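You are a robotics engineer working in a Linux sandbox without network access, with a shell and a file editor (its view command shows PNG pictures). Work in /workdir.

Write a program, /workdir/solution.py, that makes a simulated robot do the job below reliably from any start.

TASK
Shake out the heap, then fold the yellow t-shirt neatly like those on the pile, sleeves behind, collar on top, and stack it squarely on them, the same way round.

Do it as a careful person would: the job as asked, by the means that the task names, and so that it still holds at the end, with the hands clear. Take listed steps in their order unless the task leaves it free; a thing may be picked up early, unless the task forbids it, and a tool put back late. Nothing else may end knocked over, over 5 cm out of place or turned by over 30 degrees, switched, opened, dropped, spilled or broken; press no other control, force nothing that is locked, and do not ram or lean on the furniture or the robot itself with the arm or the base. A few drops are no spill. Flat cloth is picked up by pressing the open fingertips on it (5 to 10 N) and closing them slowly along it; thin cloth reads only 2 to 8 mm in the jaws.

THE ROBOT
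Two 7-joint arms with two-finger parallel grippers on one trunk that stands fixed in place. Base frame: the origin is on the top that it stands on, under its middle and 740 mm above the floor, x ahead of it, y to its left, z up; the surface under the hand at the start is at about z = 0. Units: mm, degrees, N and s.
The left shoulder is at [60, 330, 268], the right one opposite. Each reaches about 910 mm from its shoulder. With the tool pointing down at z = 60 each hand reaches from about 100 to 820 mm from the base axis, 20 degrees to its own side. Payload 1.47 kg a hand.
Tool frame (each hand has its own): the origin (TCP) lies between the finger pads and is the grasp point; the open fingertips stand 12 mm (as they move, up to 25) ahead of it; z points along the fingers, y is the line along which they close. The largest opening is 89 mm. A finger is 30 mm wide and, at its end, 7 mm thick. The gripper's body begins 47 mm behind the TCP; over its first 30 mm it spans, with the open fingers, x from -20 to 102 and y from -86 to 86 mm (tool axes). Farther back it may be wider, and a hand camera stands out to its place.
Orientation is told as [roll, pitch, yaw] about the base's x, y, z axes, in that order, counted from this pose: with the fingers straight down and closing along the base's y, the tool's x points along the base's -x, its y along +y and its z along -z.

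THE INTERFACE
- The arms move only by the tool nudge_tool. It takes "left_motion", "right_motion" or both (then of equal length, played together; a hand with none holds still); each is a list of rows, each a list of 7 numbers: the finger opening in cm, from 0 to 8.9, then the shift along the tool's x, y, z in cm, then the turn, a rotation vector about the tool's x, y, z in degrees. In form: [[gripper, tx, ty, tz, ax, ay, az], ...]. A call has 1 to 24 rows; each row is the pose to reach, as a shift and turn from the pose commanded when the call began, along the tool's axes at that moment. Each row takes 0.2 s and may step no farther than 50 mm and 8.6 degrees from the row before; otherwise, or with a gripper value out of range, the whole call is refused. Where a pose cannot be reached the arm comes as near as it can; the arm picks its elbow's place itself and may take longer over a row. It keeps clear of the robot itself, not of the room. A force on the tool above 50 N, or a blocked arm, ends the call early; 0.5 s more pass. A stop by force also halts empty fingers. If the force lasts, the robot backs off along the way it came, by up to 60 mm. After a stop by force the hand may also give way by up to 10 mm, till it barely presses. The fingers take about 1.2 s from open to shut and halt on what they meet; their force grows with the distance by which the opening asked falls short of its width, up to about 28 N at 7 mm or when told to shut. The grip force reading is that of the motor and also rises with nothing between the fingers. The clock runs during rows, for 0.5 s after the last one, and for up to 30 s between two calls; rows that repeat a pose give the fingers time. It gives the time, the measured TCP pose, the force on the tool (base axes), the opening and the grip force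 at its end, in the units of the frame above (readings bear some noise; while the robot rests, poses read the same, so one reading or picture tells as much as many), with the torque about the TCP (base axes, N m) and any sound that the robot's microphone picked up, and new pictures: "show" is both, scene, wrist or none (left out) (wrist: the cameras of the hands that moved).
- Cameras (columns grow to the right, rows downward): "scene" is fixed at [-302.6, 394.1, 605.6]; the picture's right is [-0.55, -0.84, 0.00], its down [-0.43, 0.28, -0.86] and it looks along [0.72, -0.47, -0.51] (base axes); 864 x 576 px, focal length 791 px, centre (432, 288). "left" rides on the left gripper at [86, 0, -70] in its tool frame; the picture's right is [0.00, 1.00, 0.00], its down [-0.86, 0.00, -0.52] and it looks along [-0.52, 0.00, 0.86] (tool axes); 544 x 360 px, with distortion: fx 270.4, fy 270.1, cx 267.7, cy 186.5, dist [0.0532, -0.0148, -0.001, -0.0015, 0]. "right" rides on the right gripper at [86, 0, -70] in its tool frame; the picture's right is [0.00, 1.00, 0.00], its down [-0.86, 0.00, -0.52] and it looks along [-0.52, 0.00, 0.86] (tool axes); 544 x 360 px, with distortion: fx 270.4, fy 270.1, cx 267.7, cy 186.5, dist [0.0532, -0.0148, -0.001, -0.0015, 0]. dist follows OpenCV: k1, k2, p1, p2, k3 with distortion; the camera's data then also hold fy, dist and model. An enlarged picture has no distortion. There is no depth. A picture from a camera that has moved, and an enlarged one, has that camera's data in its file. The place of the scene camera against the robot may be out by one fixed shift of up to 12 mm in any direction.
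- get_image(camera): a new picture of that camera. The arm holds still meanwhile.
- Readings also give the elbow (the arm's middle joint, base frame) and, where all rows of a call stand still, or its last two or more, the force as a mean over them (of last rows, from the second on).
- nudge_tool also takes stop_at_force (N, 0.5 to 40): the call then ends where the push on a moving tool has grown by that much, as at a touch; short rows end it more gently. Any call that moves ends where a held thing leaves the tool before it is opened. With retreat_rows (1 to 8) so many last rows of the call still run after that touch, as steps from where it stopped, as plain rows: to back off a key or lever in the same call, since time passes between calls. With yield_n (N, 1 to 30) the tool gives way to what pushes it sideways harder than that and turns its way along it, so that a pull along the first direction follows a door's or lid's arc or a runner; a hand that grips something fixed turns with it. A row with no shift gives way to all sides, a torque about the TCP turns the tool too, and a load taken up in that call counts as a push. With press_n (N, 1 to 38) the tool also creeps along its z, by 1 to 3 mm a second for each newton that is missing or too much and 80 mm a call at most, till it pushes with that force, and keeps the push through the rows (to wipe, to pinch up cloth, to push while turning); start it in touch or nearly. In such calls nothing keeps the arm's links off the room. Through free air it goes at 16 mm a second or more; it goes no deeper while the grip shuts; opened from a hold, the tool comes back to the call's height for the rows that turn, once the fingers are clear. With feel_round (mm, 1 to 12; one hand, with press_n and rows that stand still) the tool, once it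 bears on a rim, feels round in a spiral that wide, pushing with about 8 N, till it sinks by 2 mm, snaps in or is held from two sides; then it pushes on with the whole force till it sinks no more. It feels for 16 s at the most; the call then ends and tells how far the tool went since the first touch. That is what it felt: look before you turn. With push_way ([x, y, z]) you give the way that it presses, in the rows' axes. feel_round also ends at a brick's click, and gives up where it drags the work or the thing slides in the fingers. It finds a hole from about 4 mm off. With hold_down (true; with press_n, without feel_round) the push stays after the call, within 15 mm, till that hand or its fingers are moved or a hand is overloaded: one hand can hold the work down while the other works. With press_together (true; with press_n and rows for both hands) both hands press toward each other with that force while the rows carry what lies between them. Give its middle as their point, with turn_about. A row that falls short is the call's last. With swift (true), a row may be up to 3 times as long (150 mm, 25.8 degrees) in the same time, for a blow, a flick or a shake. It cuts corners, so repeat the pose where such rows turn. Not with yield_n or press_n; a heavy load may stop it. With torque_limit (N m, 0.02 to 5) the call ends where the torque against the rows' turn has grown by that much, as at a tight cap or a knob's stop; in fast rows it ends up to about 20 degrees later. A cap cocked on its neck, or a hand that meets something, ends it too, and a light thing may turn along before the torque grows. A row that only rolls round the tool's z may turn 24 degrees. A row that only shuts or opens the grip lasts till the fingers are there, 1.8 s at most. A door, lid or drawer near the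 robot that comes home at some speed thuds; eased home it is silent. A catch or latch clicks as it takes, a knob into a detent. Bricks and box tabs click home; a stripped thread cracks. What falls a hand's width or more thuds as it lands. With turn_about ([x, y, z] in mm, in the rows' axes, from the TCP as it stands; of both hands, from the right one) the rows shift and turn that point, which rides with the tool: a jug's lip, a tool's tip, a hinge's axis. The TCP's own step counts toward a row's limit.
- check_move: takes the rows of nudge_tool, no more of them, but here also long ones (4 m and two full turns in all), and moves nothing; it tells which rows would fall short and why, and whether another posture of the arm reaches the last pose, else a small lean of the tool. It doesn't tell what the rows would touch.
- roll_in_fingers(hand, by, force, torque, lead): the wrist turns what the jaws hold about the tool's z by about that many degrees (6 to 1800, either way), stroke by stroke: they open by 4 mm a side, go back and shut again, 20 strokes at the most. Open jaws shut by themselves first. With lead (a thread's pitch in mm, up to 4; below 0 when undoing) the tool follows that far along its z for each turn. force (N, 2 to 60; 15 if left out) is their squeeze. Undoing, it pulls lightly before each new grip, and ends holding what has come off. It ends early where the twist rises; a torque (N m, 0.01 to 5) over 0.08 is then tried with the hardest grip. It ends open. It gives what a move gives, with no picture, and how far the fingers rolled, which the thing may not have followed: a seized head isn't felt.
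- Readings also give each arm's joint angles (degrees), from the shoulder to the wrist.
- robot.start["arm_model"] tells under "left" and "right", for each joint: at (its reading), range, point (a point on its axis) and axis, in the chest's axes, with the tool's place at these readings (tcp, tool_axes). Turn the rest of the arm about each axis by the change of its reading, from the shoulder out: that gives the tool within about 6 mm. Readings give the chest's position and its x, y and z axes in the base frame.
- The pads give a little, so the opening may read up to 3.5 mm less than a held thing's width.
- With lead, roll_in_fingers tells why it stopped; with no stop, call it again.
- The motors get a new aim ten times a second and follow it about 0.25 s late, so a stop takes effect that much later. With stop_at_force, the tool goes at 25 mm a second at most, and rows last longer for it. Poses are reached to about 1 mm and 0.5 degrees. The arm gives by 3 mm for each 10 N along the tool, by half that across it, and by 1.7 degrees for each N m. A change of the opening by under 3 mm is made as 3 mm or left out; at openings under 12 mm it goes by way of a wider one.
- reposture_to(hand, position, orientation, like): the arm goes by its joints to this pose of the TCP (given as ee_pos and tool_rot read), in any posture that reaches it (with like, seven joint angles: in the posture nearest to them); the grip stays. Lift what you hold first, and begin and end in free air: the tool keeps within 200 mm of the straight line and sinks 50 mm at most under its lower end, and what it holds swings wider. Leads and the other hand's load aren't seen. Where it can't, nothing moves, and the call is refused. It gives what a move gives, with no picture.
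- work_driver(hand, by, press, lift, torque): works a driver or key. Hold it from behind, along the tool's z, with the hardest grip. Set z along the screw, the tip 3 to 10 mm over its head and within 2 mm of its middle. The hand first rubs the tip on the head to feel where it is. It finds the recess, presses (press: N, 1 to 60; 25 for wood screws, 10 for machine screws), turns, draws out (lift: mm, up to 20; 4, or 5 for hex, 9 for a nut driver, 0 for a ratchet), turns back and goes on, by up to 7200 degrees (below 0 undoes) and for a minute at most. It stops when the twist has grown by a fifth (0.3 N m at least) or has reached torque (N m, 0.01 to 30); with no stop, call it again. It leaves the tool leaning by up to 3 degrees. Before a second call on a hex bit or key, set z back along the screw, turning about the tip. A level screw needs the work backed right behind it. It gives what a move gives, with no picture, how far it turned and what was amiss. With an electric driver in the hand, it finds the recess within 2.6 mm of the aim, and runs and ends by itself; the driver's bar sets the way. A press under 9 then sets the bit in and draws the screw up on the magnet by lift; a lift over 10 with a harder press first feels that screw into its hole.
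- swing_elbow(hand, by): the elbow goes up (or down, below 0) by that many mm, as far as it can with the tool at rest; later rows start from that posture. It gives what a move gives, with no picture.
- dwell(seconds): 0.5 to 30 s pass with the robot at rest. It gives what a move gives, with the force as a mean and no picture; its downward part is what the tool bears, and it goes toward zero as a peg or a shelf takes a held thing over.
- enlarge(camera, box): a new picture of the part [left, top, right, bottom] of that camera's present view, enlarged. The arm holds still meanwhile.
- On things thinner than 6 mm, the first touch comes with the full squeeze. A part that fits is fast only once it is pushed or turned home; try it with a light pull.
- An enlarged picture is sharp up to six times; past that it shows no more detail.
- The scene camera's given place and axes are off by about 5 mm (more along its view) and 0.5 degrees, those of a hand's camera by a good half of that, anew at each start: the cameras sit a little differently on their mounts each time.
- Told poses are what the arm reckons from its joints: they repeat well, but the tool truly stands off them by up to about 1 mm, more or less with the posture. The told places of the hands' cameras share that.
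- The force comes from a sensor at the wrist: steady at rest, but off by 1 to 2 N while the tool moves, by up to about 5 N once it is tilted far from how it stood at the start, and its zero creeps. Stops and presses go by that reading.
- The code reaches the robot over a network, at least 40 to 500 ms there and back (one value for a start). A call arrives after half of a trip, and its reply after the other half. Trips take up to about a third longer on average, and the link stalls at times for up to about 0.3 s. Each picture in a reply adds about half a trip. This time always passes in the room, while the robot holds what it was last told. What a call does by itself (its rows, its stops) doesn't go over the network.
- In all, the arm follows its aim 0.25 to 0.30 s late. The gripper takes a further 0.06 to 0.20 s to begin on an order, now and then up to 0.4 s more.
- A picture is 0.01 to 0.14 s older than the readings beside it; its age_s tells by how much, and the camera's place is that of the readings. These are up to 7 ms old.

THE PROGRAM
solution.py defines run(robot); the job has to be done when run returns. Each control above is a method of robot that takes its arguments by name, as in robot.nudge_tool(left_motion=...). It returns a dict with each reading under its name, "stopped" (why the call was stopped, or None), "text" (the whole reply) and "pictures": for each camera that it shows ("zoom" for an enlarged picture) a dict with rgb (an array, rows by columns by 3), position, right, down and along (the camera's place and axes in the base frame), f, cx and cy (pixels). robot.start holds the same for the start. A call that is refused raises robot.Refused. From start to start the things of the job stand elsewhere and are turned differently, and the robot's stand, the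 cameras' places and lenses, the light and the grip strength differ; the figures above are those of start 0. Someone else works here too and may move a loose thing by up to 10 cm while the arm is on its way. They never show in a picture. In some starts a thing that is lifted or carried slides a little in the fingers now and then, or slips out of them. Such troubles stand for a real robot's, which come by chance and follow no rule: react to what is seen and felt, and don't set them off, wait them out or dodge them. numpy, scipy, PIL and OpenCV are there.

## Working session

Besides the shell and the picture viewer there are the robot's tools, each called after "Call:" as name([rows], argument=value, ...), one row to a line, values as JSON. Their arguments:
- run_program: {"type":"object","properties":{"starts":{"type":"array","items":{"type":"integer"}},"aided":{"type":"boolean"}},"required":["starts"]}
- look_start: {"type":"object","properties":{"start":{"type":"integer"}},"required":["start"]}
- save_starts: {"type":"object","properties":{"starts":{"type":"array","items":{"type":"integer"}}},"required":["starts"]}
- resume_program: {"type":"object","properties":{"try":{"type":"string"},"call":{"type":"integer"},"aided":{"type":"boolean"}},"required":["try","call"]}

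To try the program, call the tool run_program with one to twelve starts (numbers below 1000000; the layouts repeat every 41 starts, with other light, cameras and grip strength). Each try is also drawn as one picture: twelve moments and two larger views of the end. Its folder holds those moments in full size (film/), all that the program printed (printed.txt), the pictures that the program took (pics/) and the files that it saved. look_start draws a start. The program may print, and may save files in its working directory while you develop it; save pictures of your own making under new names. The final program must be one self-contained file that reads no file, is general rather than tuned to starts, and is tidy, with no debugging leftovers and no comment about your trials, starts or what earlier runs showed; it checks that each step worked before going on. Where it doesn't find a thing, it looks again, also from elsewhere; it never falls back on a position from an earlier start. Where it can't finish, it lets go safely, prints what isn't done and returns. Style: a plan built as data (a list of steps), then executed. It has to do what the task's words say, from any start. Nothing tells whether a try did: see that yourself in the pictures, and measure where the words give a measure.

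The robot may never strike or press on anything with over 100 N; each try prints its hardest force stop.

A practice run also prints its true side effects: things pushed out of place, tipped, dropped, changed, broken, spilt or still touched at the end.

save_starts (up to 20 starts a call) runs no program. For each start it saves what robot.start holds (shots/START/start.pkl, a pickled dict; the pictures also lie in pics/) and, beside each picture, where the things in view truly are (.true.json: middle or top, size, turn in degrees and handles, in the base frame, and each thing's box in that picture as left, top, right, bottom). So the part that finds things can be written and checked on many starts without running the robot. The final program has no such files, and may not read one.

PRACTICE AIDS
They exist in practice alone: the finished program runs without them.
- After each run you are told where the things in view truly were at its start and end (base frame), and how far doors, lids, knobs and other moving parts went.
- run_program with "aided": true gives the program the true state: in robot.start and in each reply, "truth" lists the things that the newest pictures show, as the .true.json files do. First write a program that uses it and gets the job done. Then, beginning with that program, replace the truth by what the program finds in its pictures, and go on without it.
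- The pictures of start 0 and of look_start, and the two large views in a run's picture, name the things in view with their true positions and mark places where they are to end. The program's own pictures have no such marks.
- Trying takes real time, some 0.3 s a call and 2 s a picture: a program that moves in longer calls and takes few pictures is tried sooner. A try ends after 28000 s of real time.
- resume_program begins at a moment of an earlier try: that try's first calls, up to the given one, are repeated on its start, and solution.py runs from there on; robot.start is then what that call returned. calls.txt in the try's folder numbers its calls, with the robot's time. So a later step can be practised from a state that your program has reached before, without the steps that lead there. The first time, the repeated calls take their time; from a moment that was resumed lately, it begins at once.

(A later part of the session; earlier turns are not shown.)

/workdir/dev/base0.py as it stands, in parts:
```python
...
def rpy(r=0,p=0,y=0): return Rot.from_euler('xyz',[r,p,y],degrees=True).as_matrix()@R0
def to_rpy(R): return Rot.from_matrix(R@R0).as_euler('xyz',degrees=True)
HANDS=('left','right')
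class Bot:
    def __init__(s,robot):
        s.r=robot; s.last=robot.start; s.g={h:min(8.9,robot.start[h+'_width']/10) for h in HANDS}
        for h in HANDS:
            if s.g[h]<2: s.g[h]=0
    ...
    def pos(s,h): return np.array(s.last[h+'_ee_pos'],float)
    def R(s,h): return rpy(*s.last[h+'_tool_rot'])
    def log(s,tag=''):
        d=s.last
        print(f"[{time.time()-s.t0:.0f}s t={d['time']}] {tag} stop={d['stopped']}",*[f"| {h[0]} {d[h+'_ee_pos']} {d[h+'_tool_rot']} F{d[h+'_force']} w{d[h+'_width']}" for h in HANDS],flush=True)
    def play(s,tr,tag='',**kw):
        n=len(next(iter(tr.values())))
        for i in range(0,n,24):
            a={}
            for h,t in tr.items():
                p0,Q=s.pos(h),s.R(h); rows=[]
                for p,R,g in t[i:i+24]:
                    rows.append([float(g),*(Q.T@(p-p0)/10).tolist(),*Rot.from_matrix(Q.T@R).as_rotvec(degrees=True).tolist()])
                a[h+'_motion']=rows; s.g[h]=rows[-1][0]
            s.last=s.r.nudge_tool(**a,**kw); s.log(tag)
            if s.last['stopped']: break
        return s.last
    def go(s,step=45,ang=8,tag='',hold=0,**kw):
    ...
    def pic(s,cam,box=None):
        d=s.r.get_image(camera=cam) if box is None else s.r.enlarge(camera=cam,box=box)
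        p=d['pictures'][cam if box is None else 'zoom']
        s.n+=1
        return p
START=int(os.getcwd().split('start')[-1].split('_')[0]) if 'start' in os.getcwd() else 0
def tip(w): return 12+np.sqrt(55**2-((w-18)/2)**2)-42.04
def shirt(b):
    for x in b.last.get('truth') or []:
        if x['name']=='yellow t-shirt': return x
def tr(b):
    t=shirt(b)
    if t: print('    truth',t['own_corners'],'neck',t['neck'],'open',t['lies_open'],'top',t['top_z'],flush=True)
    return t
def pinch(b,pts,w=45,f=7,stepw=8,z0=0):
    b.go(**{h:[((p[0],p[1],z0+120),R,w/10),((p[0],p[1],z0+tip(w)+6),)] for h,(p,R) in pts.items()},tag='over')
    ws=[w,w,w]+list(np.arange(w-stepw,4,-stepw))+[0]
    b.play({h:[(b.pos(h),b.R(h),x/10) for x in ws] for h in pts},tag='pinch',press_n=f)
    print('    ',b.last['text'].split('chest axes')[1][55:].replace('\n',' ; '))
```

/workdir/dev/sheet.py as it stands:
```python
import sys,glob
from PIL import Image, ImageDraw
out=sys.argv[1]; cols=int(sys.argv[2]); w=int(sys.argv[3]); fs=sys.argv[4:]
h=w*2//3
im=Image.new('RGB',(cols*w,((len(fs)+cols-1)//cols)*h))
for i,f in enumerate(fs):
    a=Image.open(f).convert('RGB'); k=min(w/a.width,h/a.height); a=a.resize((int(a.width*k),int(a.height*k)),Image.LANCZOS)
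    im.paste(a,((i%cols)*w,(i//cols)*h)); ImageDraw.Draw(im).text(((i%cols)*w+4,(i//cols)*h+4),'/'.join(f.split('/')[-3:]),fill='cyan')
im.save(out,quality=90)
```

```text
truly, at the start (base frame, mm): yellow t-shirt middle [241.0, 2.0, 32.0], its own corners (two of the hem, then the upper outer ends) [[237.0, 81.0, 1.0], [246.0, 9.0, 1.0], [143.0, -47.0, 1.0], [318.0, 57.0, 1.0]], the middle of its top edge [219.0, -82.0, 5.0], 21% lying open
truly, at the end (base frame, mm): yellow t-shirt middle [490.0, 16.0, -727.0], its own corners (two of the hem, then the upper outer ends) [[604.0, 148.0, -733.0], [558.0, -66.0, -738.0], [524.0, -216.0, -725.0], [453.0, 194.0, -739.0]], the middle of its top edge [437.0, -51.0, -738.0], 40% lying open
1, 128.1, 67.8] [-0.2, 0.3, -59.8] F[-0.2, -0.1, -0.2] w3.6 | r [175.5, -51.9, 31.2] [0.1, 0.0, 60.3] F[0.3, 0.2, 0.0] w30.0
[128s t=16.4] pinch stop=None | l [318.0, 128.0, 67.8] [-0.2, 0.3, -59.8] F[0.0, -0.1, -0.2] w3.6 | r [176.6, -50.3, 26.8] [0.1, -0.4, 60.3] F[-0.1, 0.0, 6.6] w2.9
     
    truth [[223.0, 99.0, 2.0], [254.0, 38.0, 2.0], [180.0, -45.0, 1.0], [333.0, 137.0, 1.0]] neck [271.0, -52.0, 5.0] open 0.23 top 101.0
[161s t=19.7] lift stop=None | l [300.2, 180.9, 500.3] [-0.3, 0.2, -59.8] F[0.2, -0.3, -0.4] w3.6 | r [301.3, -180.3, 496.3] [0.1, -0.1, 60.4] F[0.1, 0.4, -0.6] w2.9
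    truth [[280.0, 129.0, 226.0], [305.0, -27.0, 282.0], [304.0, -174.0, 470.0], [283.0, 223.0, 409.0]] neck [305.0, 15.0, 337.0] open 0.19 top 484.0
[180s t=21.9] stretch stop=stopped in row 4 (left hand): the force on the tool changed by as much as was asked; the commanded pose now lies on the row's line, as far along as the tool got | l [300.1, 210.5, 499.3] [-0.3, 0.2, -59.8] F[0.5, -2.0, -0.6] w3.6 | r [301.0, -210.1, 497.8] [0.1, -0.2, 60.4] F[0.2, 1.6, -0.1] w2.9
    truth [[288.0, 195.0, 217.0], [294.0, -94.0, 209.0], [303.0, -204.0, 471.0], [290.0, 248.0, 402.0]] neck [297.0, 17.0, 367.0] open 0.14 top 485.0
[196s t=23.6] shake stop=None | l [299.5, 206.0, 520.6] [-0.3, 0.2, -59.8] F[0.1, -1.1, -0.5] w3.6 | r [299.7, -205.8, 520.6] [0.2, 0.2, 60.4] F[0.2, 1.0, 0.2] w2.9
    truth [[284.0, 196.0, 234.0], [296.0, -99.0, 227.0], [302.0, -200.0, 494.0], [294.0, 245.0, 423.0]] neck [296.0, 17.0, 382.0] open 0.14 top 508.0
[220s t=26.1] lay stop=None | l [463.0, 206.4, 503.0] [-0.3, 0.4, -59.9] F[0.0, -1.3, -0.5] w3.6 | r [462.9, -207.0, 503.4] [0.3, 0.0, 60.4] F[0.1, 1.2, -0.3] w2.9
    truth [[467.0, 198.0, 218.0], [472.0, -97.0, 210.0], [466.0, -201.0, 478.0], [459.0, 245.0, 406.0]] neck [462.0, 17.0, 366.0] open 0.13 top 491.0
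[261s t=28.4] open stop=None | l [463.0, 206.5, 502.9] [-0.3, 0.4, -59.8] F[0.1, -0.1, -0.2] w49.6 | r [464.1, -207.4, 503.0] [0.3, 0.0, 60.3] F[0.1, 0.1, -0.1] w49.6
[266s t=29.2] away stop=None | l [463.4, 207.4, 503.9] [-0.3, 0.4, -59.8] F[0.3, 0.1, 0.2] w49.6 | r [464.0, -207.3, 503.1] [0.3, 0.0, 60.3] F[0.1, 0.1, 0.0] w49.6
    truth [[604.0, 148.0, -733.0], [558.0, -66.0, -738.0], [524.0, -216.0, -725.0], [453.0, 194.0, -739.0]] neck [437.0, -51.0, -738.0] open 0.4 top -693.0
[269s t=29.2]  stop=None | l [463.4, 207.4, 503.9] [-0.3, 0.4, -59.8] F[0.3, 0.1, 0.2] w49.6 | r [464.0, -207.3, 503.1] [0.3, 0.0, 60.3] F[0.1, 0.1, 0.0] w49.6

start 9: the program ran to its end; ended at 37 s after 16 calls; force stops 0; side effects: child tee on the floor; picture: runs/006_start9/film.png
truly, at the start (base frame, mm): yellow t-shirt middle [241.0, 2.0, 32.0], its own corners (two of the hem, then the upper outer ends) [[237.0, 81.0, 1.0], [246.0, 9.0, 1.0], [143.0, -47.0, 1.0], [318.0, 57.0, 1.0]], the middle of its top edge [219.0, -82.0, 5.0], 21% lying open
truly, at the end (base frame, mm): yellow t-shirt middle [456.0, 72.0, -722.0], its own corners (two of the hem, then the upper outer ends) [[501.0, 205.0, -727.0], [391.0, -29.0, -705.0], [481.0, -159.0, -733.0], [482.0, 278.0, -738.0]], the middle of its top edge [478.0, 51.0, -737.0], 32% lying open
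 68.0] [-0.2, -0.1, -60.0] F[-0.1, -0.4, -0.1] w6.5 | r [202.1, -62.9, 26.7] [-0.2, 0.1, 60.0] F[0.0, 0.2, 0.0] w60.1
[184s t=21.3] pinch stop=None | l [317.1, 128.7, 68.0] [-0.2, -0.1, -60.0] F[-0.2, -0.2, -0.2] w6.5 | r [203.3, -60.4, 26.8] [-0.2, -0.4, 59.9] F[1.3, -1.0, 7.4] w4.3
     1.0]]
    truth [[219.0, 94.0, 2.0], [260.0, 40.0, 1.0], [201.0, -62.0, 6.0], [317.0, 130.0, 48.0]] neck [296.0, -39.0, 6.0] open 0.21 top 85.0
[230s t=25.0] lift stop=None | l [300.3, 178.5, 500.0] [-0.1, 0.0, -60.0] F[-0.1, -0.5, -0.5] w6.5 | r [301.1, -180.2, 497.2] [0.0, -0.1, 60.0] F[0.0, 0.3, -0.4] w4.0
    truth [[282.0, 195.0, 212.0], [308.0, -99.0, 211.0], [299.0, -181.0, 477.0], [300.0, 180.0, 480.0]] neck [317.0, 21.0, 360.0] open 0.19 top 493.0
[251s t=27.1] stretch stop=stopped in row 4 (right hand): the force on the tool changed by as much as was asked; the commanded pose now lies on the row's line, as far along as the tool got | l [301.1, 204.1, 499.9] [-0.1, 0.0, -60.0] F[0.0, -1.9, -0.5] w6.5 | r [301.1, -205.1, 498.2] [-0.1, -0.1, 60.1] F[0.0, 1.7, -0.4] w4.0
    truth [[277.0, 184.0, 219.0], [299.0, -109.0, 229.0], [299.0, -206.0, 478.0], [301.0, 206.0, 480.0]] neck [311.0, 28.0, 381.0] open 0.17 top 492.0
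[274s t=29.4] shake stop=None | l [299.4, 200.3, 520.4] [-0.1, 0.0, -60.0] F[0.0, -1.2, -0.3] w6.5 | r [300.0, -200.9, 519.8] [-0.1, -0.1, 60.0] F[-0.1, 1.1, -0.4] w4.0
    truth [[282.0, 190.0, 232.0], [297.0, -107.0, 236.0], [298.0, -202.0, 499.0], [299.0, 202.0, 501.0]] neck [307.0, 28.0, 396.0] open 0.16 top 514.0
[316s t=33.8] lay stop=None | l [520.2, 201.6, 68.6] [-0.2, 0.2, -59.3] F[0.0, -1.3, -0.1] w6.5 | r [520.0, -203.1, 68.0] [0.4, 0.2, 59.4] F[-0.1, 1.1, -0.2] w4.0
    truth [[296.0, 192.0, 2.0], [314.0, -114.0, 2.0], [518.0, -204.0, 48.0], [520.0, 203.0, 49.0]] neck [471.0, 29.0, 2.0] open 0.56 top 62.0
[331s t=35.6] open stop=None | l [520.3, 201.9, 68.4] [-0.1, 0.2, -59.3] F[-0.2, -0.1, 0.1] w49.9 | r [520.0, -204.6, 67.9] [0.3, 0.2, 59.4] F[0.1, 0.2, 0.0] w49.6
[338s t=36.5] away stop=None | l [520.3, 207.5, 81.0] [-0.3, 0.4, -58.9] F[-0.1, 0.1, -0.1] w49.9 | r [519.7, -208.8, 81.5] [0.3, 0.2, 58.9] F[0.0, 0.2, -0.1] w49.6
    truth [[501.0, 205.0, -727.0], [391.0, -29.0, -705.0], [481.0, -159.0, -733.0], [482.0, 278.0, -738.0]] neck [478.0, 51.0, -737.0] open 0.32 top -677.0
[342s t=36.5]  stop=None | l [520.3, 207.5, 81.0] [-0.3, 0.4, -58.9] F[-0.1, 0.1, -0.1] w49.9 | r [519.7, -208.8, 81.5] [0.3, 0.2, 58.9] F[0.0, 0.2, -0.1] w49.6

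start 10: the program ran to its end; ended at 43 s after 16 calls; force stops 0; side effects: none; picture: runs/006_start10/film.png
truly, at the start (base frame, mm): yellow t-shirt middle [241.0, 2.0, 32.0], its own corners (two of the hem, then the upper outer ends) [[237.0, 81.0, 1.0], [246.0, 9.0, 1.0], [143.0, -47.0, 1.0], [318.0, 57.0, 1.0]], the middle of its top edge [219.0, -82.0, 5.0], 21% lying open
truly, at the end (base frame, mm): yellow t-shirt middle [467.0, 118.0, 22.0], its own corners (two of the hem, then the upper outer ends) [[477.0, 325.0, 2.0], [474.0, 63.0, 2.0], [469.0, -106.0, 1.0], [483.0, 226.0, 38.0]], the middle of its top edge [495.0, 126.0, 12.0], 26% lying open
None | l [317.8, 127.3, 69.9] [0.1, 0.2, -60.2] F[0.0, -0.2, 0.0] w7.1 | r [191.3, -57.8, 28.4] [-0.2, 0.3, 60.1] F[-0.1, 0.1, 0.0] w44.5
[271s t=28.3] pinch stop=None | l [317.8, 127.4, 69.8] [0.1, 0.1, -60.2] F[0.0, -0.2, -0.1] w7.1 | r [191.6, -58.2, 27.2] [-0.1, 0.3, 59.9] F[0.1, -0.1, 1.5] w3.1
     
    truth [[222.0, 96.0, 2.0], [261.0, 42.0, 2.0], [190.0, -59.0, 1.0], [319.0, 127.0, 44.0]] neck [287.0, -47.0, 6.0] open 0.22 top 94.0
[315s t=32.4] lift stop=None | l [300.1, 180.5, 500.0] [0.0, 0.0, -60.2] F[0.5, -0.1, -0.4] w7.1 | r [298.9, -182.0, 498.8] [-0.3, 0.1, 60.0] F[0.0, -0.1, 0.6] w3.1
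    truth [[297.0, 209.0, 217.0], [305.0, -83.0, 184.0], [298.0, -182.0, 473.0], [301.0, 180.0, 475.0]] neck [317.0, 16.0, 350.0] open 0.17 top 493.0
[332s t=34.6] stretch stop=stopped in row 4 (left hand): the force on the tool changed by as much as was asked; the commanded pose now lies on the row's line, as far along as the tool got | l [299.6, 204.8, 499.0] [0.1, 0.1, -60.2] F[0.0, -1.6, -0.3] w7.1 | r [299.4, -205.6, 499.3] [-0.2, 0.0, 60.0] F[-0.1, 1.4, -0.2] w3.1
    truth [[283.0, 194.0, 222.0], [290.0, -91.0, 212.0], [299.0, -206.0, 473.0], [301.0, 204.0, 474.0]] neck [316.0, 20.0, 372.0] open 0.17 top 494.0
[351s t=37.0] shake stop=None | l [300.2, 200.8, 520.8] [0.1, 0.1, -60.0] F[-0.1, -0.9, -0.4] w7.1 | r [299.5, -201.4, 519.8] [-0.2, 0.0, 60.0] F[0.1, 0.4, -0.1] w3.1
    truth [[283.0, 201.0, 237.0], [291.0, -98.0, 225.0], [299.0, -202.0, 494.0], [301.0, 200.0, 496.0]] neck [320.0, 20.0, 388.0] open 0.17 top 514.0
[366s t=39.0] lay stop=None | l [465.2, 200.6, 502.1] [0.1, 0.2, -60.0] F[-0.1, -1.0, -0.1] w7.1 | r [466.1, -202.1, 502.0] [0.1, 0.2, 60.0] F[0.0, 0.9, -0.2] w3.1
    truth [[435.0, 198.0, 219.0], [441.0, -100.0, 210.0], [465.0, -203.0, 477.0], [466.0, 200.0, 477.0]] neck [478.0, 20.0, 369.0] open 0.2 top 497.0
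[381s t=40.9] open stop=None | l [465.0, 200.9, 502.2] [0.2, 0.2, -60.0] F[-0.1, 0.0, 0.1] w50.3 | r [465.0, -202.3, 501.8] [0.1, 0.1, 60.0] F[0.0, -0.2, 0.3] w49.6
[385s t=42.0] away stop=None | l [465.2, 201.6, 503.0] [0.1, 0.2, -60.0] F[-0.1, -0.1, 0.2] w50.3 | r [464.9, -202.4, 503.1] [0.1, 0.1, 60.0] F[0.2, -0.1, 0.0] w49.6
    truth [[477.0, 325.0, 2.0], [474.0, 63.0, 2.0], [469.0, -106.0, 1.0], [483.0, 226.0, 38.0]] neck [495.0, 126.0, 12.0] open 0.26 top 64.0
[388s t=42.0]  stop=None | l [465.2, 201.6, 503.0] [0.1, 0.2, -60.0] F[-0.1, -0.1, 0.2] w50.3 | r [464.9, -202.4, 503.1] [0.1, 0.1, 60.0] F[0.2, -0.1, 0.0] w49.6

start 11: the program ran to its end; ended at 37 s after 16 calls; force stops 0; side effects: child tee on the floor; picture: runs/006_start11/film.png
truly, at the start (base frame, mm): yellow t-shirt middle [241.0, -48.0, 32.0], its own corners (two of the hem, then the upper outer ends) [[237.0, 31.0, 1.0], [246.0, -41.0, 1.0], [143.0, -97.0, 1.0], [318.0, 7.0, 1.0]], the middle of its top edge [219.0, -132.0, 5.0], 21% lying open
truly, at the end (base frame, mm): yellow t-shirt middle [455.0, 58.0, -725.0], its own corners (two of the hem, then the upper outer ends) [[391.0, 245.0, -731.0], [347.0, -11.0, -728.0], [532.0, -177.0, -730.0], [450.0, 244.0, -739.0]], the middle of its top edge [413.0, 9.0, -736.0], 37% lying open
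over stop=None | l [317.7, 78.0, 67.2] [0.1, 0.2, -60.0] F[0.1, -0.2, 0.3] w0.8 | r [165.8, -101.5, 31.6] [0.0, 0.1, 59.9] F[0.1, -0.2, 0.0] w20.4
[152s t=22.3] pinch stop=None | l [317.7, 78.1, 67.2] [0.1, 0.1, -60.0] F[0.1, -0.3, 0.2] w0.8 | r [167.4, -100.6, 26.9] [0.1, -0.2, 59.7] F[0.4, -0.5, 6.5] w3.2
     
    truth [[226.0, 47.0, 1.0], [250.0, -17.0, 2.0], [170.0, -97.0, 1.0], [327.0, 74.0, 1.0]] neck [263.0, -110.0, 5.0] open 0.22 top 100.0
[193s t=25.8] lift stop=None | l [300.5, 180.4, 500.5] [0.0, -0.1, -60.0] F[0.3, -0.4, 0.5] w0.8 | r [300.0, -179.4, 496.9] [0.2, -0.2, 59.6] F[0.1, 0.4, -0.5] w3.2
    truth [[269.0, 85.0, 235.0], [299.0, -8.0, 310.0], [303.0, -176.0, 470.0], [274.0, 227.0, 395.0]] neck [333.0, 2.0, 328.0] open 0.21 top 480.0
[217s t=28.4] stretch stop=stopped in row 6 (left hand): the force on the tool changed by as much as was asked; the commanded pose now lies on the row's line, as far along as the tool got | l [300.4, 220.4, 500.0] [0.1, 0.1, -59.9] F[0.2, -2.0, 0.1] w1.2 | r [300.5, -220.8, 498.9] [0.1, -0.2, 59.6] F[0.0, 1.9, -0.3] w3.2
    truth [[299.0, 190.0, 220.0], [307.0, -101.0, 210.0], [303.0, -217.0, 472.0], [313.0, 249.0, 386.0]] neck [323.0, 6.0, 366.0] open 0.16 top 482.0
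[234s t=30.3] shake stop=None | l [299.3, 216.1, 519.7] [0.1, 0.0, -60.0] F[0.0, -1.4, -0.1] w1.2 | r [299.4, -216.3, 519.4] [0.1, 0.0, 59.8] F[-0.1, 1.0, -0.4] w3.2
    truth [[285.0, 197.0, 235.0], [295.0, -102.0, 224.0], [302.0, -212.0, 493.0], [309.0, 250.0, 406.0]] neck [316.0, 6.0, 378.0] open 0.15 top 503.0
[264s t=34.4] lay stop=None | l [503.8, 216.7, 94.2] [0.0, 0.1, -60.0] F[-0.1, -1.4, 0.3] w1.2 | r [506.0, -218.3, 89.0] [0.7, 0.3, 59.3] F[-0.1, 1.7, 0.2] w3.2
    truth [[303.0, 199.0, 2.0], [298.0, -108.0, 5.0], [508.0, -214.0, 62.0], [499.0, 244.0, 1.0]] neck [487.0, 4.0, 2.0] open 0.52 top 83.0
[285s t=36.0] open stop=None | l [503.9, 217.0, 94.0] [0.1, 0.1, -59.9] F[0.0, 0.2, 0.5] w49.6 | r [506.2, -218.8, 88.8] [0.3, -0.1, 59.2] F[-0.2, 0.1, 0.3] w49.2
[289s t=36.9] away stop=None | l [503.4, 225.6, 114.6] [0.0, 0.1, -59.5] F[0.6, -0.1, 0.4] w49.6 | r [506.0, -225.0, 110.5] [0.4, -0.1, 59.2] F[0.3, 0.0, 0.1] w49.2
    truth [[391.0, 245.0, -731.0], [347.0, -11.0, -728.0], [532.0, -177.0, -730.0], [450.0, 244.0, -739.0]] neck [413.0, 9.0, -736.0] open 0.37 top -683.0
[292s t=36.9]  stop=None | l [503.4, 225.6, 114.6] [0.0, 0.1, -59.5] F[0.6, -0.1, 0.4] w49.6 | r [506.0, -225.0, 110.5] [0.4, -0.1, 59.2] F[0.3, 0.0, 0.1] w49.2

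start 16: the program ran to its end; ended at 38 s after 16 calls; force stops 0; side effects: child tee on the floor; picture: runs/006_start16/film.png
truly, at the start (base frame, mm): yellow t-shirt middle [241.0, 2.0, 32.0], its own corners (two of the hem, then the upper outer ends) [[237.0, 81.0, 1.0], [246.0, 9.0, 1.0], [143.0, -47.0, 1.0], [318.0, 57.0, 1.0]], the middle of its top edge [219.0, -82.0, 5.0], 21% lying open
truly, at the end (base frame, mm): yellow t-shirt middle [533.0, -125.0, -726.0], its own corners (two of the hem, then the upper outer ends) [[632.0, 8.0, -736.0], [669.0, -227.0, -738.0], [580.0, -311.0, -717.0], [545.0, 25.0, -739.0]], the middle of its top edge [470.0, -173.0, -738.0], 40% lying open
-60.1] F[-0.4, -0.1, 0.1] w6.7 | r [194.8, -58.1, 29.7] [0.1, 0.3, 60.0] F[-0.1, 0.1, 0.5] w44.8
[232s t=22.9] pinch stop=None | l [317.6, 127.9, 67.6] [-0.2, 0.1, -60.1] F[-0.3, -0.2, -0.1] w6.7 | r [196.3, -56.7, 26.9] [-0.3, -0.1, 59.9] F[-1.0, -2.2, 12.0] w3.1
     1.0]]
    truth [[220.0, 94.0, 2.0], [262.0, 42.0, 1.0], [195.0, -58.0, 1.0], [320.0, 126.0, 43.0]] neck [292.0, -43.0, 6.0] open 0.22 top 94.0
[290s t=27.0] lift stop=None | l [300.5, 180.1, 500.2] [-0.3, -0.1, -60.0] F[-0.1, -0.4, -0.7] w6.7 | r [301.3, -181.7, 496.0] [-0.1, 0.0, 60.1] F[-0.4, 0.8, -0.4] w3.1
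    truth [[290.0, 214.0, 215.0], [313.0, -81.0, 180.0], [300.0, -183.0, 470.0], [303.0, 177.0, 475.0]] neck [314.0, 19.0, 356.0] open 0.18 top 489.0
[314s t=29.4] stretch stop=stopped in row 4 (left hand): the force on the tool changed by as much as was asked; the commanded pose now lies on the row's line, as far along as the tool got | l [300.5, 207.0, 500.2] [-0.3, 0.0, -60.0] F[-0.3, -2.1, -0.5] w6.7 | r [300.5, -209.7, 497.4] [0.0, -0.1, 60.2] F[-0.4, 2.3, -0.2] w3.1
    truth [[288.0, 192.0, 222.0], [291.0, -93.0, 214.0], [299.0, -211.0, 472.0], [303.0, 205.0, 475.0]] neck [312.0, 24.0, 380.0] open 0.17 top 490.0
[341s t=31.8] shake stop=None | l [299.4, 203.1, 520.3] [-0.2, 0.4, -60.0] F[-0.5, -1.2, -0.3] w6.7 | r [299.6, -205.4, 520.0] [-0.1, -0.1, 60.2] F[-0.3, 1.2, -0.4] w3.1
    truth [[283.0, 199.0, 236.0], [286.0, -100.0, 231.0], [298.0, -207.0, 494.0], [302.0, 201.0, 496.0]] neck [311.0, 23.0, 395.0] open 0.16 top 513.0
[361s t=33.9] lay stop=None | l [464.8, 202.5, 502.3] [-0.4, 0.3, -60.2] F[-0.3, -1.3, -0.3] w6.7 | r [465.0, -207.0, 502.1] [-0.1, 0.0, 60.1] F[-0.4, 1.5, -0.1] w3.1
    truth [[432.0, 195.0, 219.0], [437.0, -104.0, 216.0], [464.0, -208.0, 477.0], [467.0, 200.0, 478.0]] neck [477.0, 22.0, 378.0] open 0.2 top 495.0
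[383s t=35.8] open stop=None | l [464.6, 202.8, 502.4] [-0.3, 0.3, -60.1] F[-0.3, 0.0, 0.2] w50.1 | r [464.8, -207.1, 502.2] [0.0, -0.1, 60.2] F[-0.2, 0.1, 0.2] w49.6
[391s t=36.9] away stop=None | l [464.0, 204.0, 503.7] [-0.3, 0.3, -60.1] F[-0.3, -0.1, 0.2] w50.1 | r [464.8, -206.7, 503.3] [0.0, -0.1, 60.2] F[0.1, 0.0, 0.5] w49.6
    truth [[632.0, 8.0, -736.0], [669.0, -227.0, -738.0], [580.0, -311.0, -717.0], [545.0, 25.0, -739.0]] neck [470.0, -173.0, -738.0] open 0.4 top -681.0
[398s t=36.9]  stop=None | l [464.0, 204.0, 503.7] [-0.3, 0.3, -60.1] F[-0.3, -0.1, 0.2] w50.1 | r [464.8, -206.7, 503.3] [0.0, -0.1, 60.2] F[0.1, 0.0, 0.5] w49.6
```

```bash
cd /workdir; for s in 0 1 2 3 4 5 6 8 9 10 11 16; do stat -c '%y' runs/006_start$s/solution.py runs/006_start$s/printed.txt runs/006_start$s/film.png | cut -c12-19 | tr '\n' ' '; grep -h pinch runs/006_start$s/printed.txt | cut -c1-20 | tr '\n' ' '; grep -h over runs/006_start$s/printed.txt | cut -c1-20 | tr '\n' ' '; grep params runs/006_start$s/printed.txt; done; python3 dev/sheet.py pics/b.jpg 3 600 $(ls runs/006_start{1,3,9}/pics/*scene.png | grep -v 000_)
```

```text
06:35:11 06:42:17 00:00:00 [116s t=14.0] pinch  [287s t=27.8] pinch  [13s t=5.1] over sto [170s t=18.9] over s params 45 7 8
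06:35:53 06:41:05 00:00:00 [72s t=12.8] pinch s [142s t=20.9] pinch  [7s t=4.8] over stop [108s t=17.2] over s params 30 7 8
06:35:12 06:40:18 00:00:00 [54s t=10.1] pinch s [145s t=18.8] pinch  [7s t=5.3] over stop [92s t=14.3] over st params 60 7 8
06:35:54 06:42:10 00:00:00 [101s t=13.4] pinch  [241s t=25.6] pinch  [11s t=5.5] over sto [146s t=17.8] over s params 45 5 20
06:35:14 06:41:30 00:00:00 [91s t=13.6] pinch s [235s t=27.4] pinch  [9s t=4.7] over stop [125s t=18.1] over s params 45 7 8
06:35:58 06:41:56 00:00:00 [62s t=11.3] pinch s [230s t=25.8] pinch  [7s t=4.7] over stop [96s t=15.6] over st params 45 9 4
06:35:15 06:39:49 00:00:00 [41s t=7.9] pinch st [111s t=15.1] pinch  [13s t=5.0] over sto [87s t=12.6] over st params 45 7 45
06:35:15 06:39:45 00:00:00 [75s t=10.1] pinch s [128s t=16.4] pinch  [9s t=3.9] over stop [108s t=14.0] over s params 30 7 30
06:36:01 06:41:44 00:00:00 [57s t=8.2] pinch st [184s t=21.3] pinch  [13s t=4.5] over sto [97s t=12.6] over st params 60 7 20
06:35:58 06:42:28 00:00:00 [120s t=14.7] pinch  [271s t=28.3] pinch  [13s t=5.0] over sto [175s t=19.2] over s params 45 3 8
06:35:57 06:40:49 00:00:00 [66s t=11.5] pinch s [152s t=22.3] pinch  [8s t=4.9] over stop [94s t=15.4] over st params 20 7 8
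06:35:15 06:41:55 00:00:00 [108s t=13.1] pinch  [232s t=22.9] pinch  [13s t=4.6] over sto [159s t=17.7] over s params 45 7 8
```

View /workdir/pics/b.jpg

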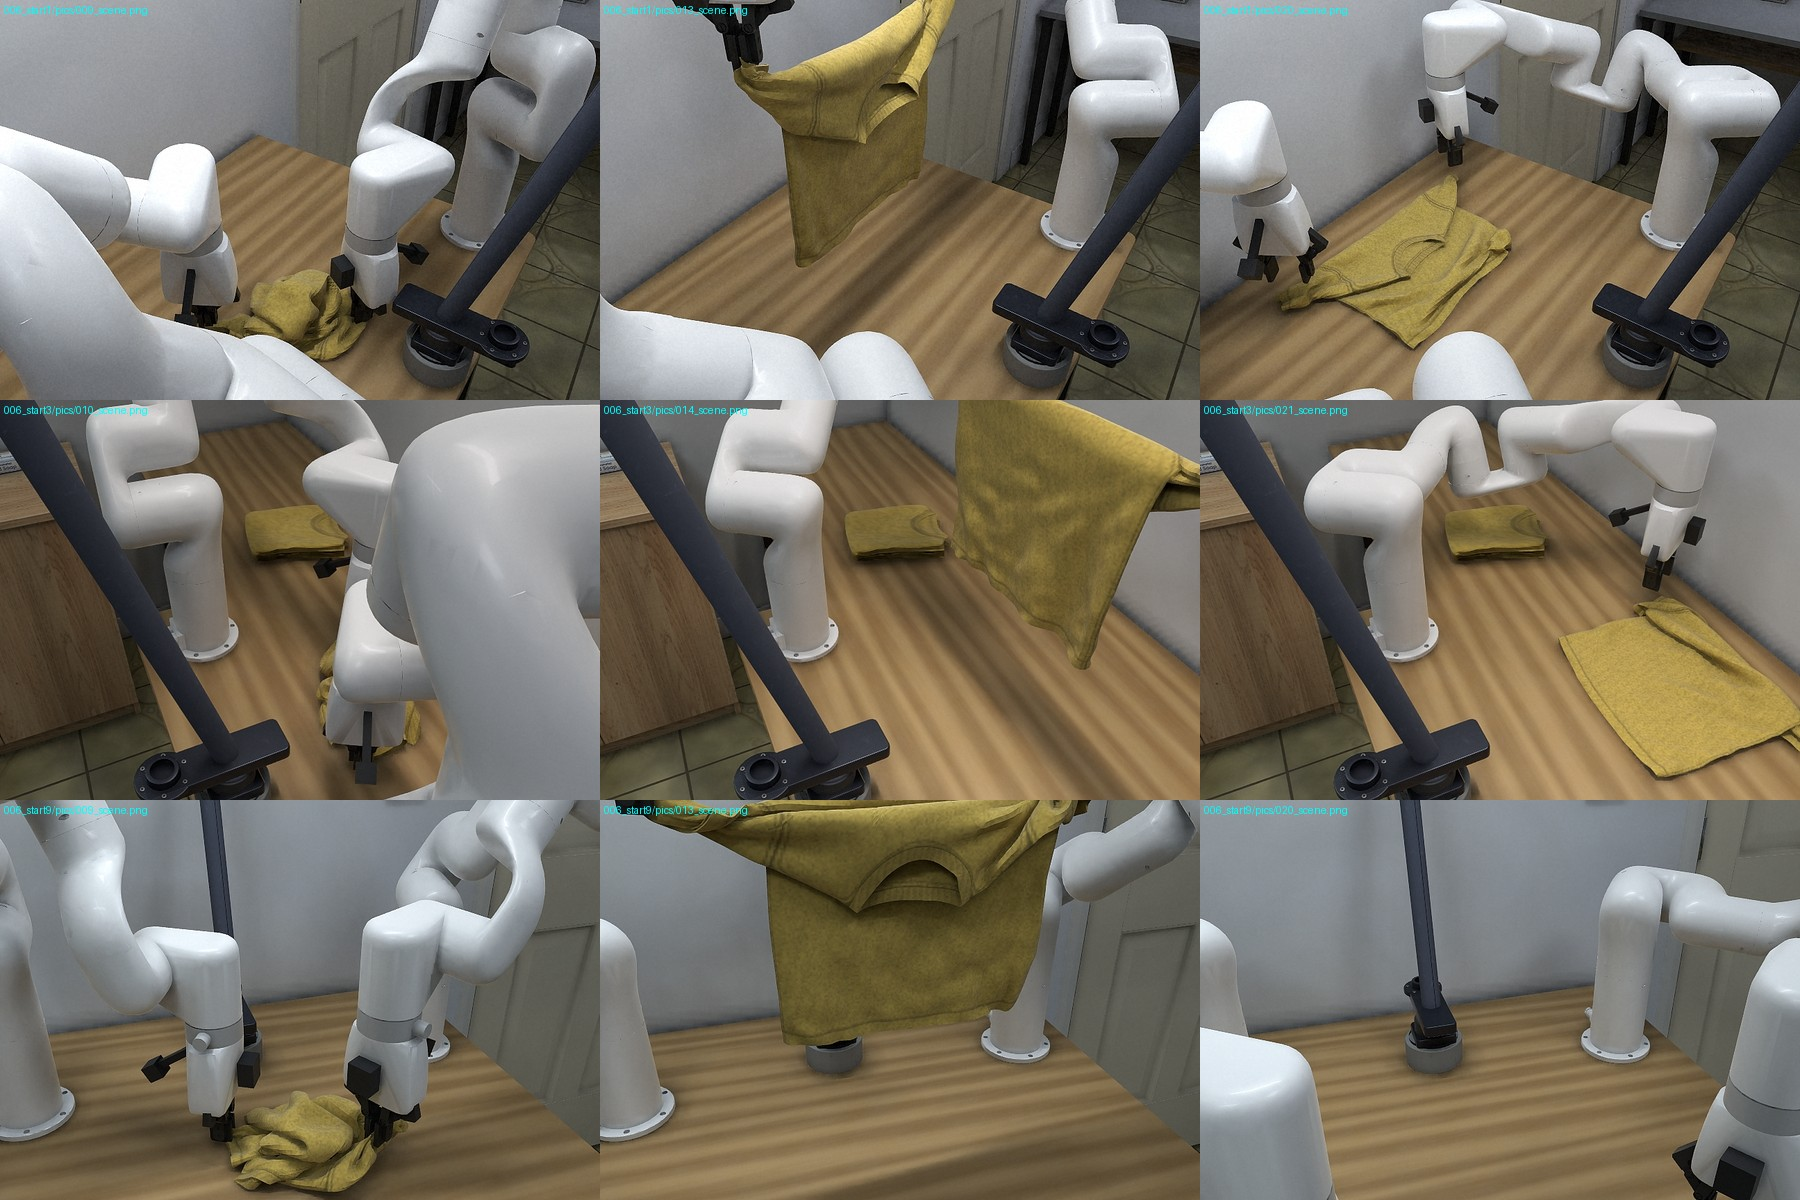

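```bash
cd /workdir; python3 - <<'EOF'
s=open('dev/base0.py').read()
s=s.replace("HANDS=('left','right')","HANDS=('left','right')\nLOG=open('log.txt','a')\ndef print(*a,**k):\n    LOG.write(' '.join(str(x) for x in a)+'\\n'); LOG.flush()")
s=s.replace("            if s.last['stopped']: break","            ex=s.last['text'].split('chest axes')[1].split('\\n')[1:]\n            if ex: print('    ',ex)\n            if 'short' in s.last['text']: print('    SHORT',s.last['text'].split('time:')[0])\n            if s.last['stopped']: break")
open('dev/base0.py','w').write(s)
EOF
cat dev/base0.py > solution.py; cat >> solution.py <<'EOF'
def chk(b,h,wps):
    p0,Q=b.pos(h),b.R(h)
    rows=[[4.0,*(Q.T@(np.array(p)-p0)/10).tolist(),*Rot.from_matrix(Q.T@R).as_rotvec(degrees=True).tolist()] for p,R in wps]
    return b.r.check_move(**{h+'_motion':rows})
def run(robot):
    b=Bot(robot)
    b.go(left=((350,200,250),rpy(0,0,60),4),right=((350,-500,300),rpy(0,0,-60),4))
    print(b.last['text'])
    r=chk(b,'left',[((100,150,150),rpy(0,0,0)),((100,150,27),rpy(0,0,0))]); print(r)
    r=chk(b,'left',[((300,150,150),rpy(0,0,0)),((300,150,27),rpy(0,0,0))]); print(r)
    yaw={4:0,8:90,9:180,10:45,11:135}[START]
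    for x in (60,100,140,180,220):
        for y in (240,200,160,120,80,40,0,-50,-100,-150,-200):
            r=chk(b,'left',[((x+60,y,200),rpy(0,0,yaw)),((x,y,150),rpy(0,0,yaw)),((x,y,27),rpy(0,0,yaw))])
            print('G',x,y,r['text'].replace('\n',' ; '))
EOF
```

```text
(no output)
```

Call:
run_program(starts=[4,8,9])

```text
start 4: the program ran to its end; ended at 22 s after 58 calls; force stops 0; side effects: none; picture: runs/007_start4/film.png
truly, at the start (base frame, mm): yellow t-shirt middle [223.0, 8.0, 32.0], its own corners (two of the hem, then the upper outer ends) [[227.0, -71.0, 1.0], [218.0, 1.0, 1.0], [321.0, 57.0, 1.0], [146.0, -47.0, 1.0]], the middle of its top edge [245.0, 92.0, 5.0], 20% lying open
truly, at the end (base frame, mm): yellow t-shirt middle [223.0, 8.0, 32.0], its own corners (two of the hem, then the upper outer ends) [[227.0, -71.0, 1.0], [218.0, 1.0, 1.0], [321.0, 57.0, 1.0], [146.0, -47.0, 1.0]], the middle of its top edge [245.0, 92.0, 5.0], 20% lying open; folded yellow t-shirt middle [151.0, -535.0, 31.0], turned 99.0 degrees

start 8: the program ran to its end; ended at 5 s after 58 calls; force stops 0; side effects: none; picture: runs/007_start8/film.png
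truly, at the start (base frame, mm): yellow t-shirt middle [241.0, 2.0, 32.0], its own corners (two of the hem, then the upper outer ends) [[237.0, 81.0, 1.0], [246.0, 9.0, 1.0], [143.0, -47.0, 1.0], [318.0, 57.0, 1.0]], the middle of its top edge [219.0, -82.0, 5.0], 21% lying open
truly, at the end (base frame, mm): yellow t-shirt middle [241.0, 2.0, 32.0], its own corners (two of the hem, then the upper outer ends) [[237.0, 81.0, 1.0], [246.0, 9.0, 1.0], [143.0, -47.0, 1.0], [318.0, 57.0, 1.0]], the middle of its top edge [219.0, -82.0, 5.0], 21% lying open; folded yellow t-shirt middle [66.0, -511.0, 31.0], turned 98.0 degrees; folded yellow t-shirt middle [55.0, -521.0, 10.0], turned 96.0 degrees

start 9: the program ran to its end; ended at 16 s after 58 calls; force stops 0; side effects: none; picture: runs/007_start9/film.png
truly, at the start (base frame, mm): yellow t-shirt middle [241.0, 2.0, 32.0], its own corners (two of the hem, then the upper outer ends) [[237.0, 81.0, 1.0], [246.0, 9.0, 1.0], [143.0, -47.0, 1.0], [318.0, 57.0, 1.0]], the middle of its top edge [219.0, -82.0, 5.0], 21% lying open
truly, at the end (base frame, mm): yellow t-shirt middle [241.0, 2.0, 32.0], its own corners (two of the hem, then the upper outer ends) [[237.0, 81.0, 1.0], [246.0, 9.0, 1.0], [143.0, -47.0, 1.0], [318.0, 57.0, 1.0]], the middle of its top edge [219.0, -82.0, 5.0], 21% lying open; folded yellow t-shirt middle [113.0, -574.0, 31.0], turned 77.0 degrees
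```

```bash
cd /workdir; sed -n 1,30p runs/007_start4/log.txt | cut -c1-700; for s in 4 8 9; do grep '^G' runs/007_start$s/log.txt | cut -d' ' -f4- | sed 's/[0-9.-]\+/N/g' | sort | uniq -c | sort -rn | cut -c1-420 | head -5; done
```

```text
[2s t=3.1]  stop=None | l [349.9, 200.3, 250.8] [0.2, 0.0, 60.0] F[-0.2, -0.2, -0.3] w40.0 | r [350.8, -499.5, 299.7] [-0.2, -0.1, -59.9] F[0.5, -0.5, -0.1] w40.3
time: 3.1
left_ee_pos: [349.9, 200.3, 250.8]
left_tool_rot: [0.2, 0.0, 60.0]
left_force: [-0.2, -0.2, -0.3]
left_wrist_torque: [0.03, -0.03, 0.0]
left_width: 40.0
left_gripper_force: 0.1
left_joint angles: [28.3, -30.9, -3.5, 141.6, -1.9, 69.5, -94.1]
left_elbow: [-32.0, 383.1, 545.9]
right_ee_pos: [350.8, -499.5, 299.7]
right_tool_rot: [-0.2, -0.1, -59.9]
right_force: [0.5, -0.5, -0.1]
right_wrist_torque: [0.07, 0.09, 0.0]
right_width: 40.3
right_gripper_force: 0.0
right_joint angles: [39.8, -49.8, -47.8, 128.8, -34.6, 89.9, -115.6]
right_elbow: [-69.8, -489.0, 484.0]
left joints allow a turn about the tool's z of: [150.0, -310.0]
right joints allow a turn about the tool's z of: [330.0, -100.0]
chest position: [0.1, -0.1, 268.0]
chest axes: [[1.0, 0.0, 0.0], [0.0, 1.0, 0.0], [0.0, 0.0, 1.0]]
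{'stopped': None, 'text': 'every row is in reach', 'every row is in reach': '', 'pictures': {}}
{'stopped': None, 'text': 'every row is in reach', 'every row is in reach': '', 'pictures': {}}
G 60 240 left hand would fall short: row 1, 2, 3 (row 1: the arm would meet the robot's body; short by 26.0 mm and 6.0 degrees; no clear posture reaches the last pose from here)
G 60 200 left hand would fall short: row 2, 3 (row 2: the arm would meet the robot's body; short by 35.0 mm and 0.0 degrees; no clear posture reaches the last pose from here; it does with the tool turned by [11.0, 11.0, 0.0] degrees about the base axes)
G 60 160 left hand would fall short: row 3 (row 3: joint 2, 4 at its end (1 is at the shoulder); short by 22.0 mm and 0.0 degrees; another posture of the arm reaches the last pose)
G 60 120 every row is in reach
G 60 80 every row is in reach
G 60 40 left hand would fall short: row 3 (row 3: the arm would meet the robot's body; short by 49.0 mm and 0.0 degrees; no clear posture reaches the last pose from here)
     39 every row is in reach
      3 left hand would fall short: row N (row N: joint N, N at its end (N is at the shoulder); short by N mm and N degrees; another posture of the arm reaches the last pose)
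      2 left hand would fall short: row N, N (row N: the arm would meet the robot's body; short by N mm and N degrees; no clear posture reaches the last pose from here; it does with the tool turned by [N, N, N] degrees about the base axes)
      2 left hand would fall short: row N, N (row N: the arm would meet the robot's body; short by N mm and N degrees; no clear posture reaches the last pose from here)
      2 left hand would fall short: row N, N (row N: the arm would meet the other arm; short by N mm and N degrees; no clear posture reaches the last pose from here; it does with the tool turned by [N, N, N] degrees about the base axes)
     39 every row is in reach
      4 left hand would fall short: row N (row N: joint N, N at its end (N is at the shoulder); short by N mm and N degrees; another posture of the arm reaches the last pose)
      3 left hand would fall short: row N (row N: the arm would meet the robot's body; short by N mm and N degrees; another posture of the arm reaches the last pose)
      2 left hand would fall short: row N (row N: the arm would meet the robot's body; short by N mm and N degrees; no clear posture reaches the last pose from here)
      1 left hand would fall short: row N, N, N (row N: the arm would meet the robot's body; short by N mm and N degrees; no clear posture reaches the last pose from here; it does with the tool turned by [N, N, N] degrees about the base axes)
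     39 every row is in reach
      3 left hand would fall short: row N (row N: the arm would meet the robot's body; short by N mm and N degrees; no clear posture reaches the last pose from here)
      2 left hand would fall short: row N, N (row N: the arm would meet the other arm; short by N mm and N degrees; no clear posture reaches the last pose from here; it does with the tool turned by [N, N, N] degrees about the base axes)
      2 left hand would fall short: row N (row N: the arm would meet the robot's body; short by N mm and N degrees; no clear posture reaches the last pose from here; it does with the tool turned by [N, N, N] degrees about the base axes)
      2 left hand would fall short: row N (row N: the arm would meet the robot's body; short by N mm and N degrees; another posture of the arm reaches the last pose)
```

```bash
cd /workdir; python3 - <<'EOF'
for s,yaw in((4,0),(8,90),(9,180)):
    print('yaw',yaw)
    G={}
    for l in open(f'runs/007_start{s}/log.txt'):
        if l.startswith('G '):
            _,x,y,t=l.split(' ',3)
            G[int(x),int(y)]='.' if 'every row' in t else ('J' if 'joint' in t else 'O' if 'other arm' in t else 'B')+('p' if 'another posture' in t else '')
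    ys=(240,200,160,120,80,40,0,-50,-100,-150,-200)
    print('     ',*[f'{y:5}' for y in ys])
    for x in (220,180,140,100,60): print(f'{x:5}',*[f'{G[x,y]:>5}' for y in ys])
EOF
```

```text
yaw 0
        240   200   160   120    80    40     0   -50  -100  -150  -200
  220     .     .     .     .     .     .     .     .     .     .     .
  180    Jp     .     .     .     .     .     .     .     .     .     .
  140     B    Jp     .     .     .     .     .     .     .     .     .
  100     B     J    Bp     .     .     B     B     .     .     .     O
   60     B     B    Jp     .     .     B     B     B     .     .     O
yaw 90
        240   200   160   120    80    40     0   -50  -100  -150  -200
  220     .     .     .     .     .     .     .     .     .     .     .
  180    Jp     .     .     .     .     .     .     .     .     .     .
  140    Bp    Jp     .     .     .     .     .     .     .     .     .
  100     B    Jp    Bp     .     .     .     B     .     .     .     O
   60     B    Jp    Bp     .     .     B     B     B     .    Op     O
yaw 180
        240   200   160   120    80    40     0   -50  -100  -150  -200
  220     .     .     .     .     .     .     .     .     .     .     .
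  180    Jp    Bp     .     .     .     .     .     .     .     .     .
  140     B    Jp    Bp     .     .     .     .     .     .     .     .
  100     B     J     B     .     .     .     .     .     .     .     O
   60     B     B    Jp     .     .     B     B     B     .     .     O
```

```bash
cd /workdir; python3 - <<'EOF'
s=open('dev/base0.py').read()
s=s[:s.index('def pinch(')]
s=s.replace("            if s.last['stopped']: break","            err=max(np.linalg.norm(s.pos(h)-t[i:i+24][-1][0]) for h,t in tr.items())\n            if err>6 and not s.last['stopped'] and 'press_n' not in kw: print('    MISS',round(err),s.last['text'].replace('\\n',';'))\n            if s.last['stopped']: break")
s=s.replace("ex=s.last['text'].split('chest axes')[1].split('\\n')[1:]","ex=s.last['text'].split('chest axes')[1].split('\\n')[1:]; print('      ',s.last['left_joint angles'],s.last['right_joint angles'],s.last['left_elbow'],s.last['right_elbow'])")
s+='''
def pinch(b,pts,w=45,f=7,z0=0,over=90,mode='press'):
    b.go(**{h:[((p[0],p[1],z0+over),R,w/10),((p[0],p[1],z0+tip(w)+5),)] for h,(p,R) in pts.items()},tag='over')
    if mode=='press':
        b.play({h:[(b.pos(h),b.R(h),x/10) for x in (w,w,0)] for h in pts},tag='pinch',press_n=f)
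    else:
        b.go(**{h:((p[0],p[1],z0+tip(w)+mode),) for h,(p,R) in pts.items()},tag='press')
        b.go(**{h:((p[0],p[1],z0+tip(w)+mode),None,0) for h,(p,R) in pts.items()},tag='shut')
def Y(a): return rpy(0,0,a)
def look(b,x=330):
    b.go(left=((x,110,440),rpy(0,26,0),8.9),right=((x,-110,440),rpy(0,26,0),8.9),tag='look',show='both'); tr(b)
def both(b,l,yl,yr,**k):
    return b.go(left=[((x,yl,z),) for x,z in l],right=[((x,yr,z),) for x,z in l],**k)
'''
open('dev/base0.py','w').write(s)
EOF
cat dev/base0.py > solution.py; cat >> solution.py <<'EOF'
def run(robot):
    b=Bot(robot); t=tr(b)
    V=[0,1,2,3,5,6,4,8,9,10,11,16].index(START)
    look(b)
    s=[np.array(x) for x in t['own_corners'][2:]]
    s.sort(key=lambda p:-p[1]); L,R=s
    b.go(left=((300,250,300),Y(30)),right=((300,-250,300),Y(-30)))
    mode='press' if V%2 else 1
    pinch(b,{'left':(L,Y(60))},45,mode=mode); tr(b)
    b.go(left=[((L[0],L[1]+20,60),),((max(L[0],200),L[1]+70,70),)],tag='aside'); t=tr(b)
    R=min([np.array(x) for x in t['own_corners'][2:]],key=lambda p:p[1])
    pinch(b,{'right':(R,Y(-60))},45,mode=mode); tr(b)
    b.go(left=[((b.pos('left')[0],b.pos('left')[1],120),),((260,190,400),Y(90))],right=[((R[0],R[1]-20,120),),((260,-190,400),Y(-90))],tag='lift'); tr(b)
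    both(b,[(260,400)],260,-260,stop_at_force=1.5,step=10,tag='stretch'); tr(b)
    yl,yr=b.pos('left')[1]-4,b.pos('right')[1]+4
    both(b,[(260,330),(260,450),(260,330),(260,450),(260,400)],yl,yr,swift=True,step=140,tag='shake'); tr(b)
    both(b,[(200,300),(430,70),(460,35)],yl,yr,tag='lay'); tr(b)
    b.go(left=(None,None,4.5),right=(None,None,4.5),tag='open')
    both(b,[(440,150)],yl,yr,tag='up')
    look(b); t=shirt(b)
    s=[np.array(x) for x in t['own_corners'][:2]]; s.sort(key=lambda p:-p[1]); L,R=s
    ya=[90,0,45][V%3]; ins=[(22,18),(16,24),(20,20)][V%3]
    pinch(b,{'left':(L+(ins[0],-ins[1],0),Y(ya)),'right':(R+(ins[0],ins[1],0),Y(-ya))},40,mode=mode); tr(b)
    d=np.linalg.norm(b.pos('left')-b.pos('right'))/2
    both(b,[(300,200),(300,500)],d,-d,tag='lift'); tr(b); b.pic('scene')
    both(b,[(300,500)],d+40,-d-40,stop_at_force=1.5,step=10,tag='stretch'); tr(b)
    yl,yr=b.pos('left')[1]-3,b.pos('right')[1]+3
    both(b,[(340,450),(260,520),(340,450),(260,520),(300,500)],yl,yr,swift=True,step=140,tag='shake'); tr(b); b.pic('scene')
    if V%4<2: both(b,[(130,480),(130,420),(450,75),(485,32)],yl,yr,tag='lay')
    else: both(b,[(480,440),(480,410),(165,75),(135,32)],yl,yr,tag='lay')
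    tr(b)
    b.go(left=(None,None,4.5),right=(None,None,4.5),tag='open')
    both(b,[(np.clip(b.pos('left')[0],200,460),150)],yl,yr,tag='up')
    look(b)
EOF
```

```text
(no output)
```

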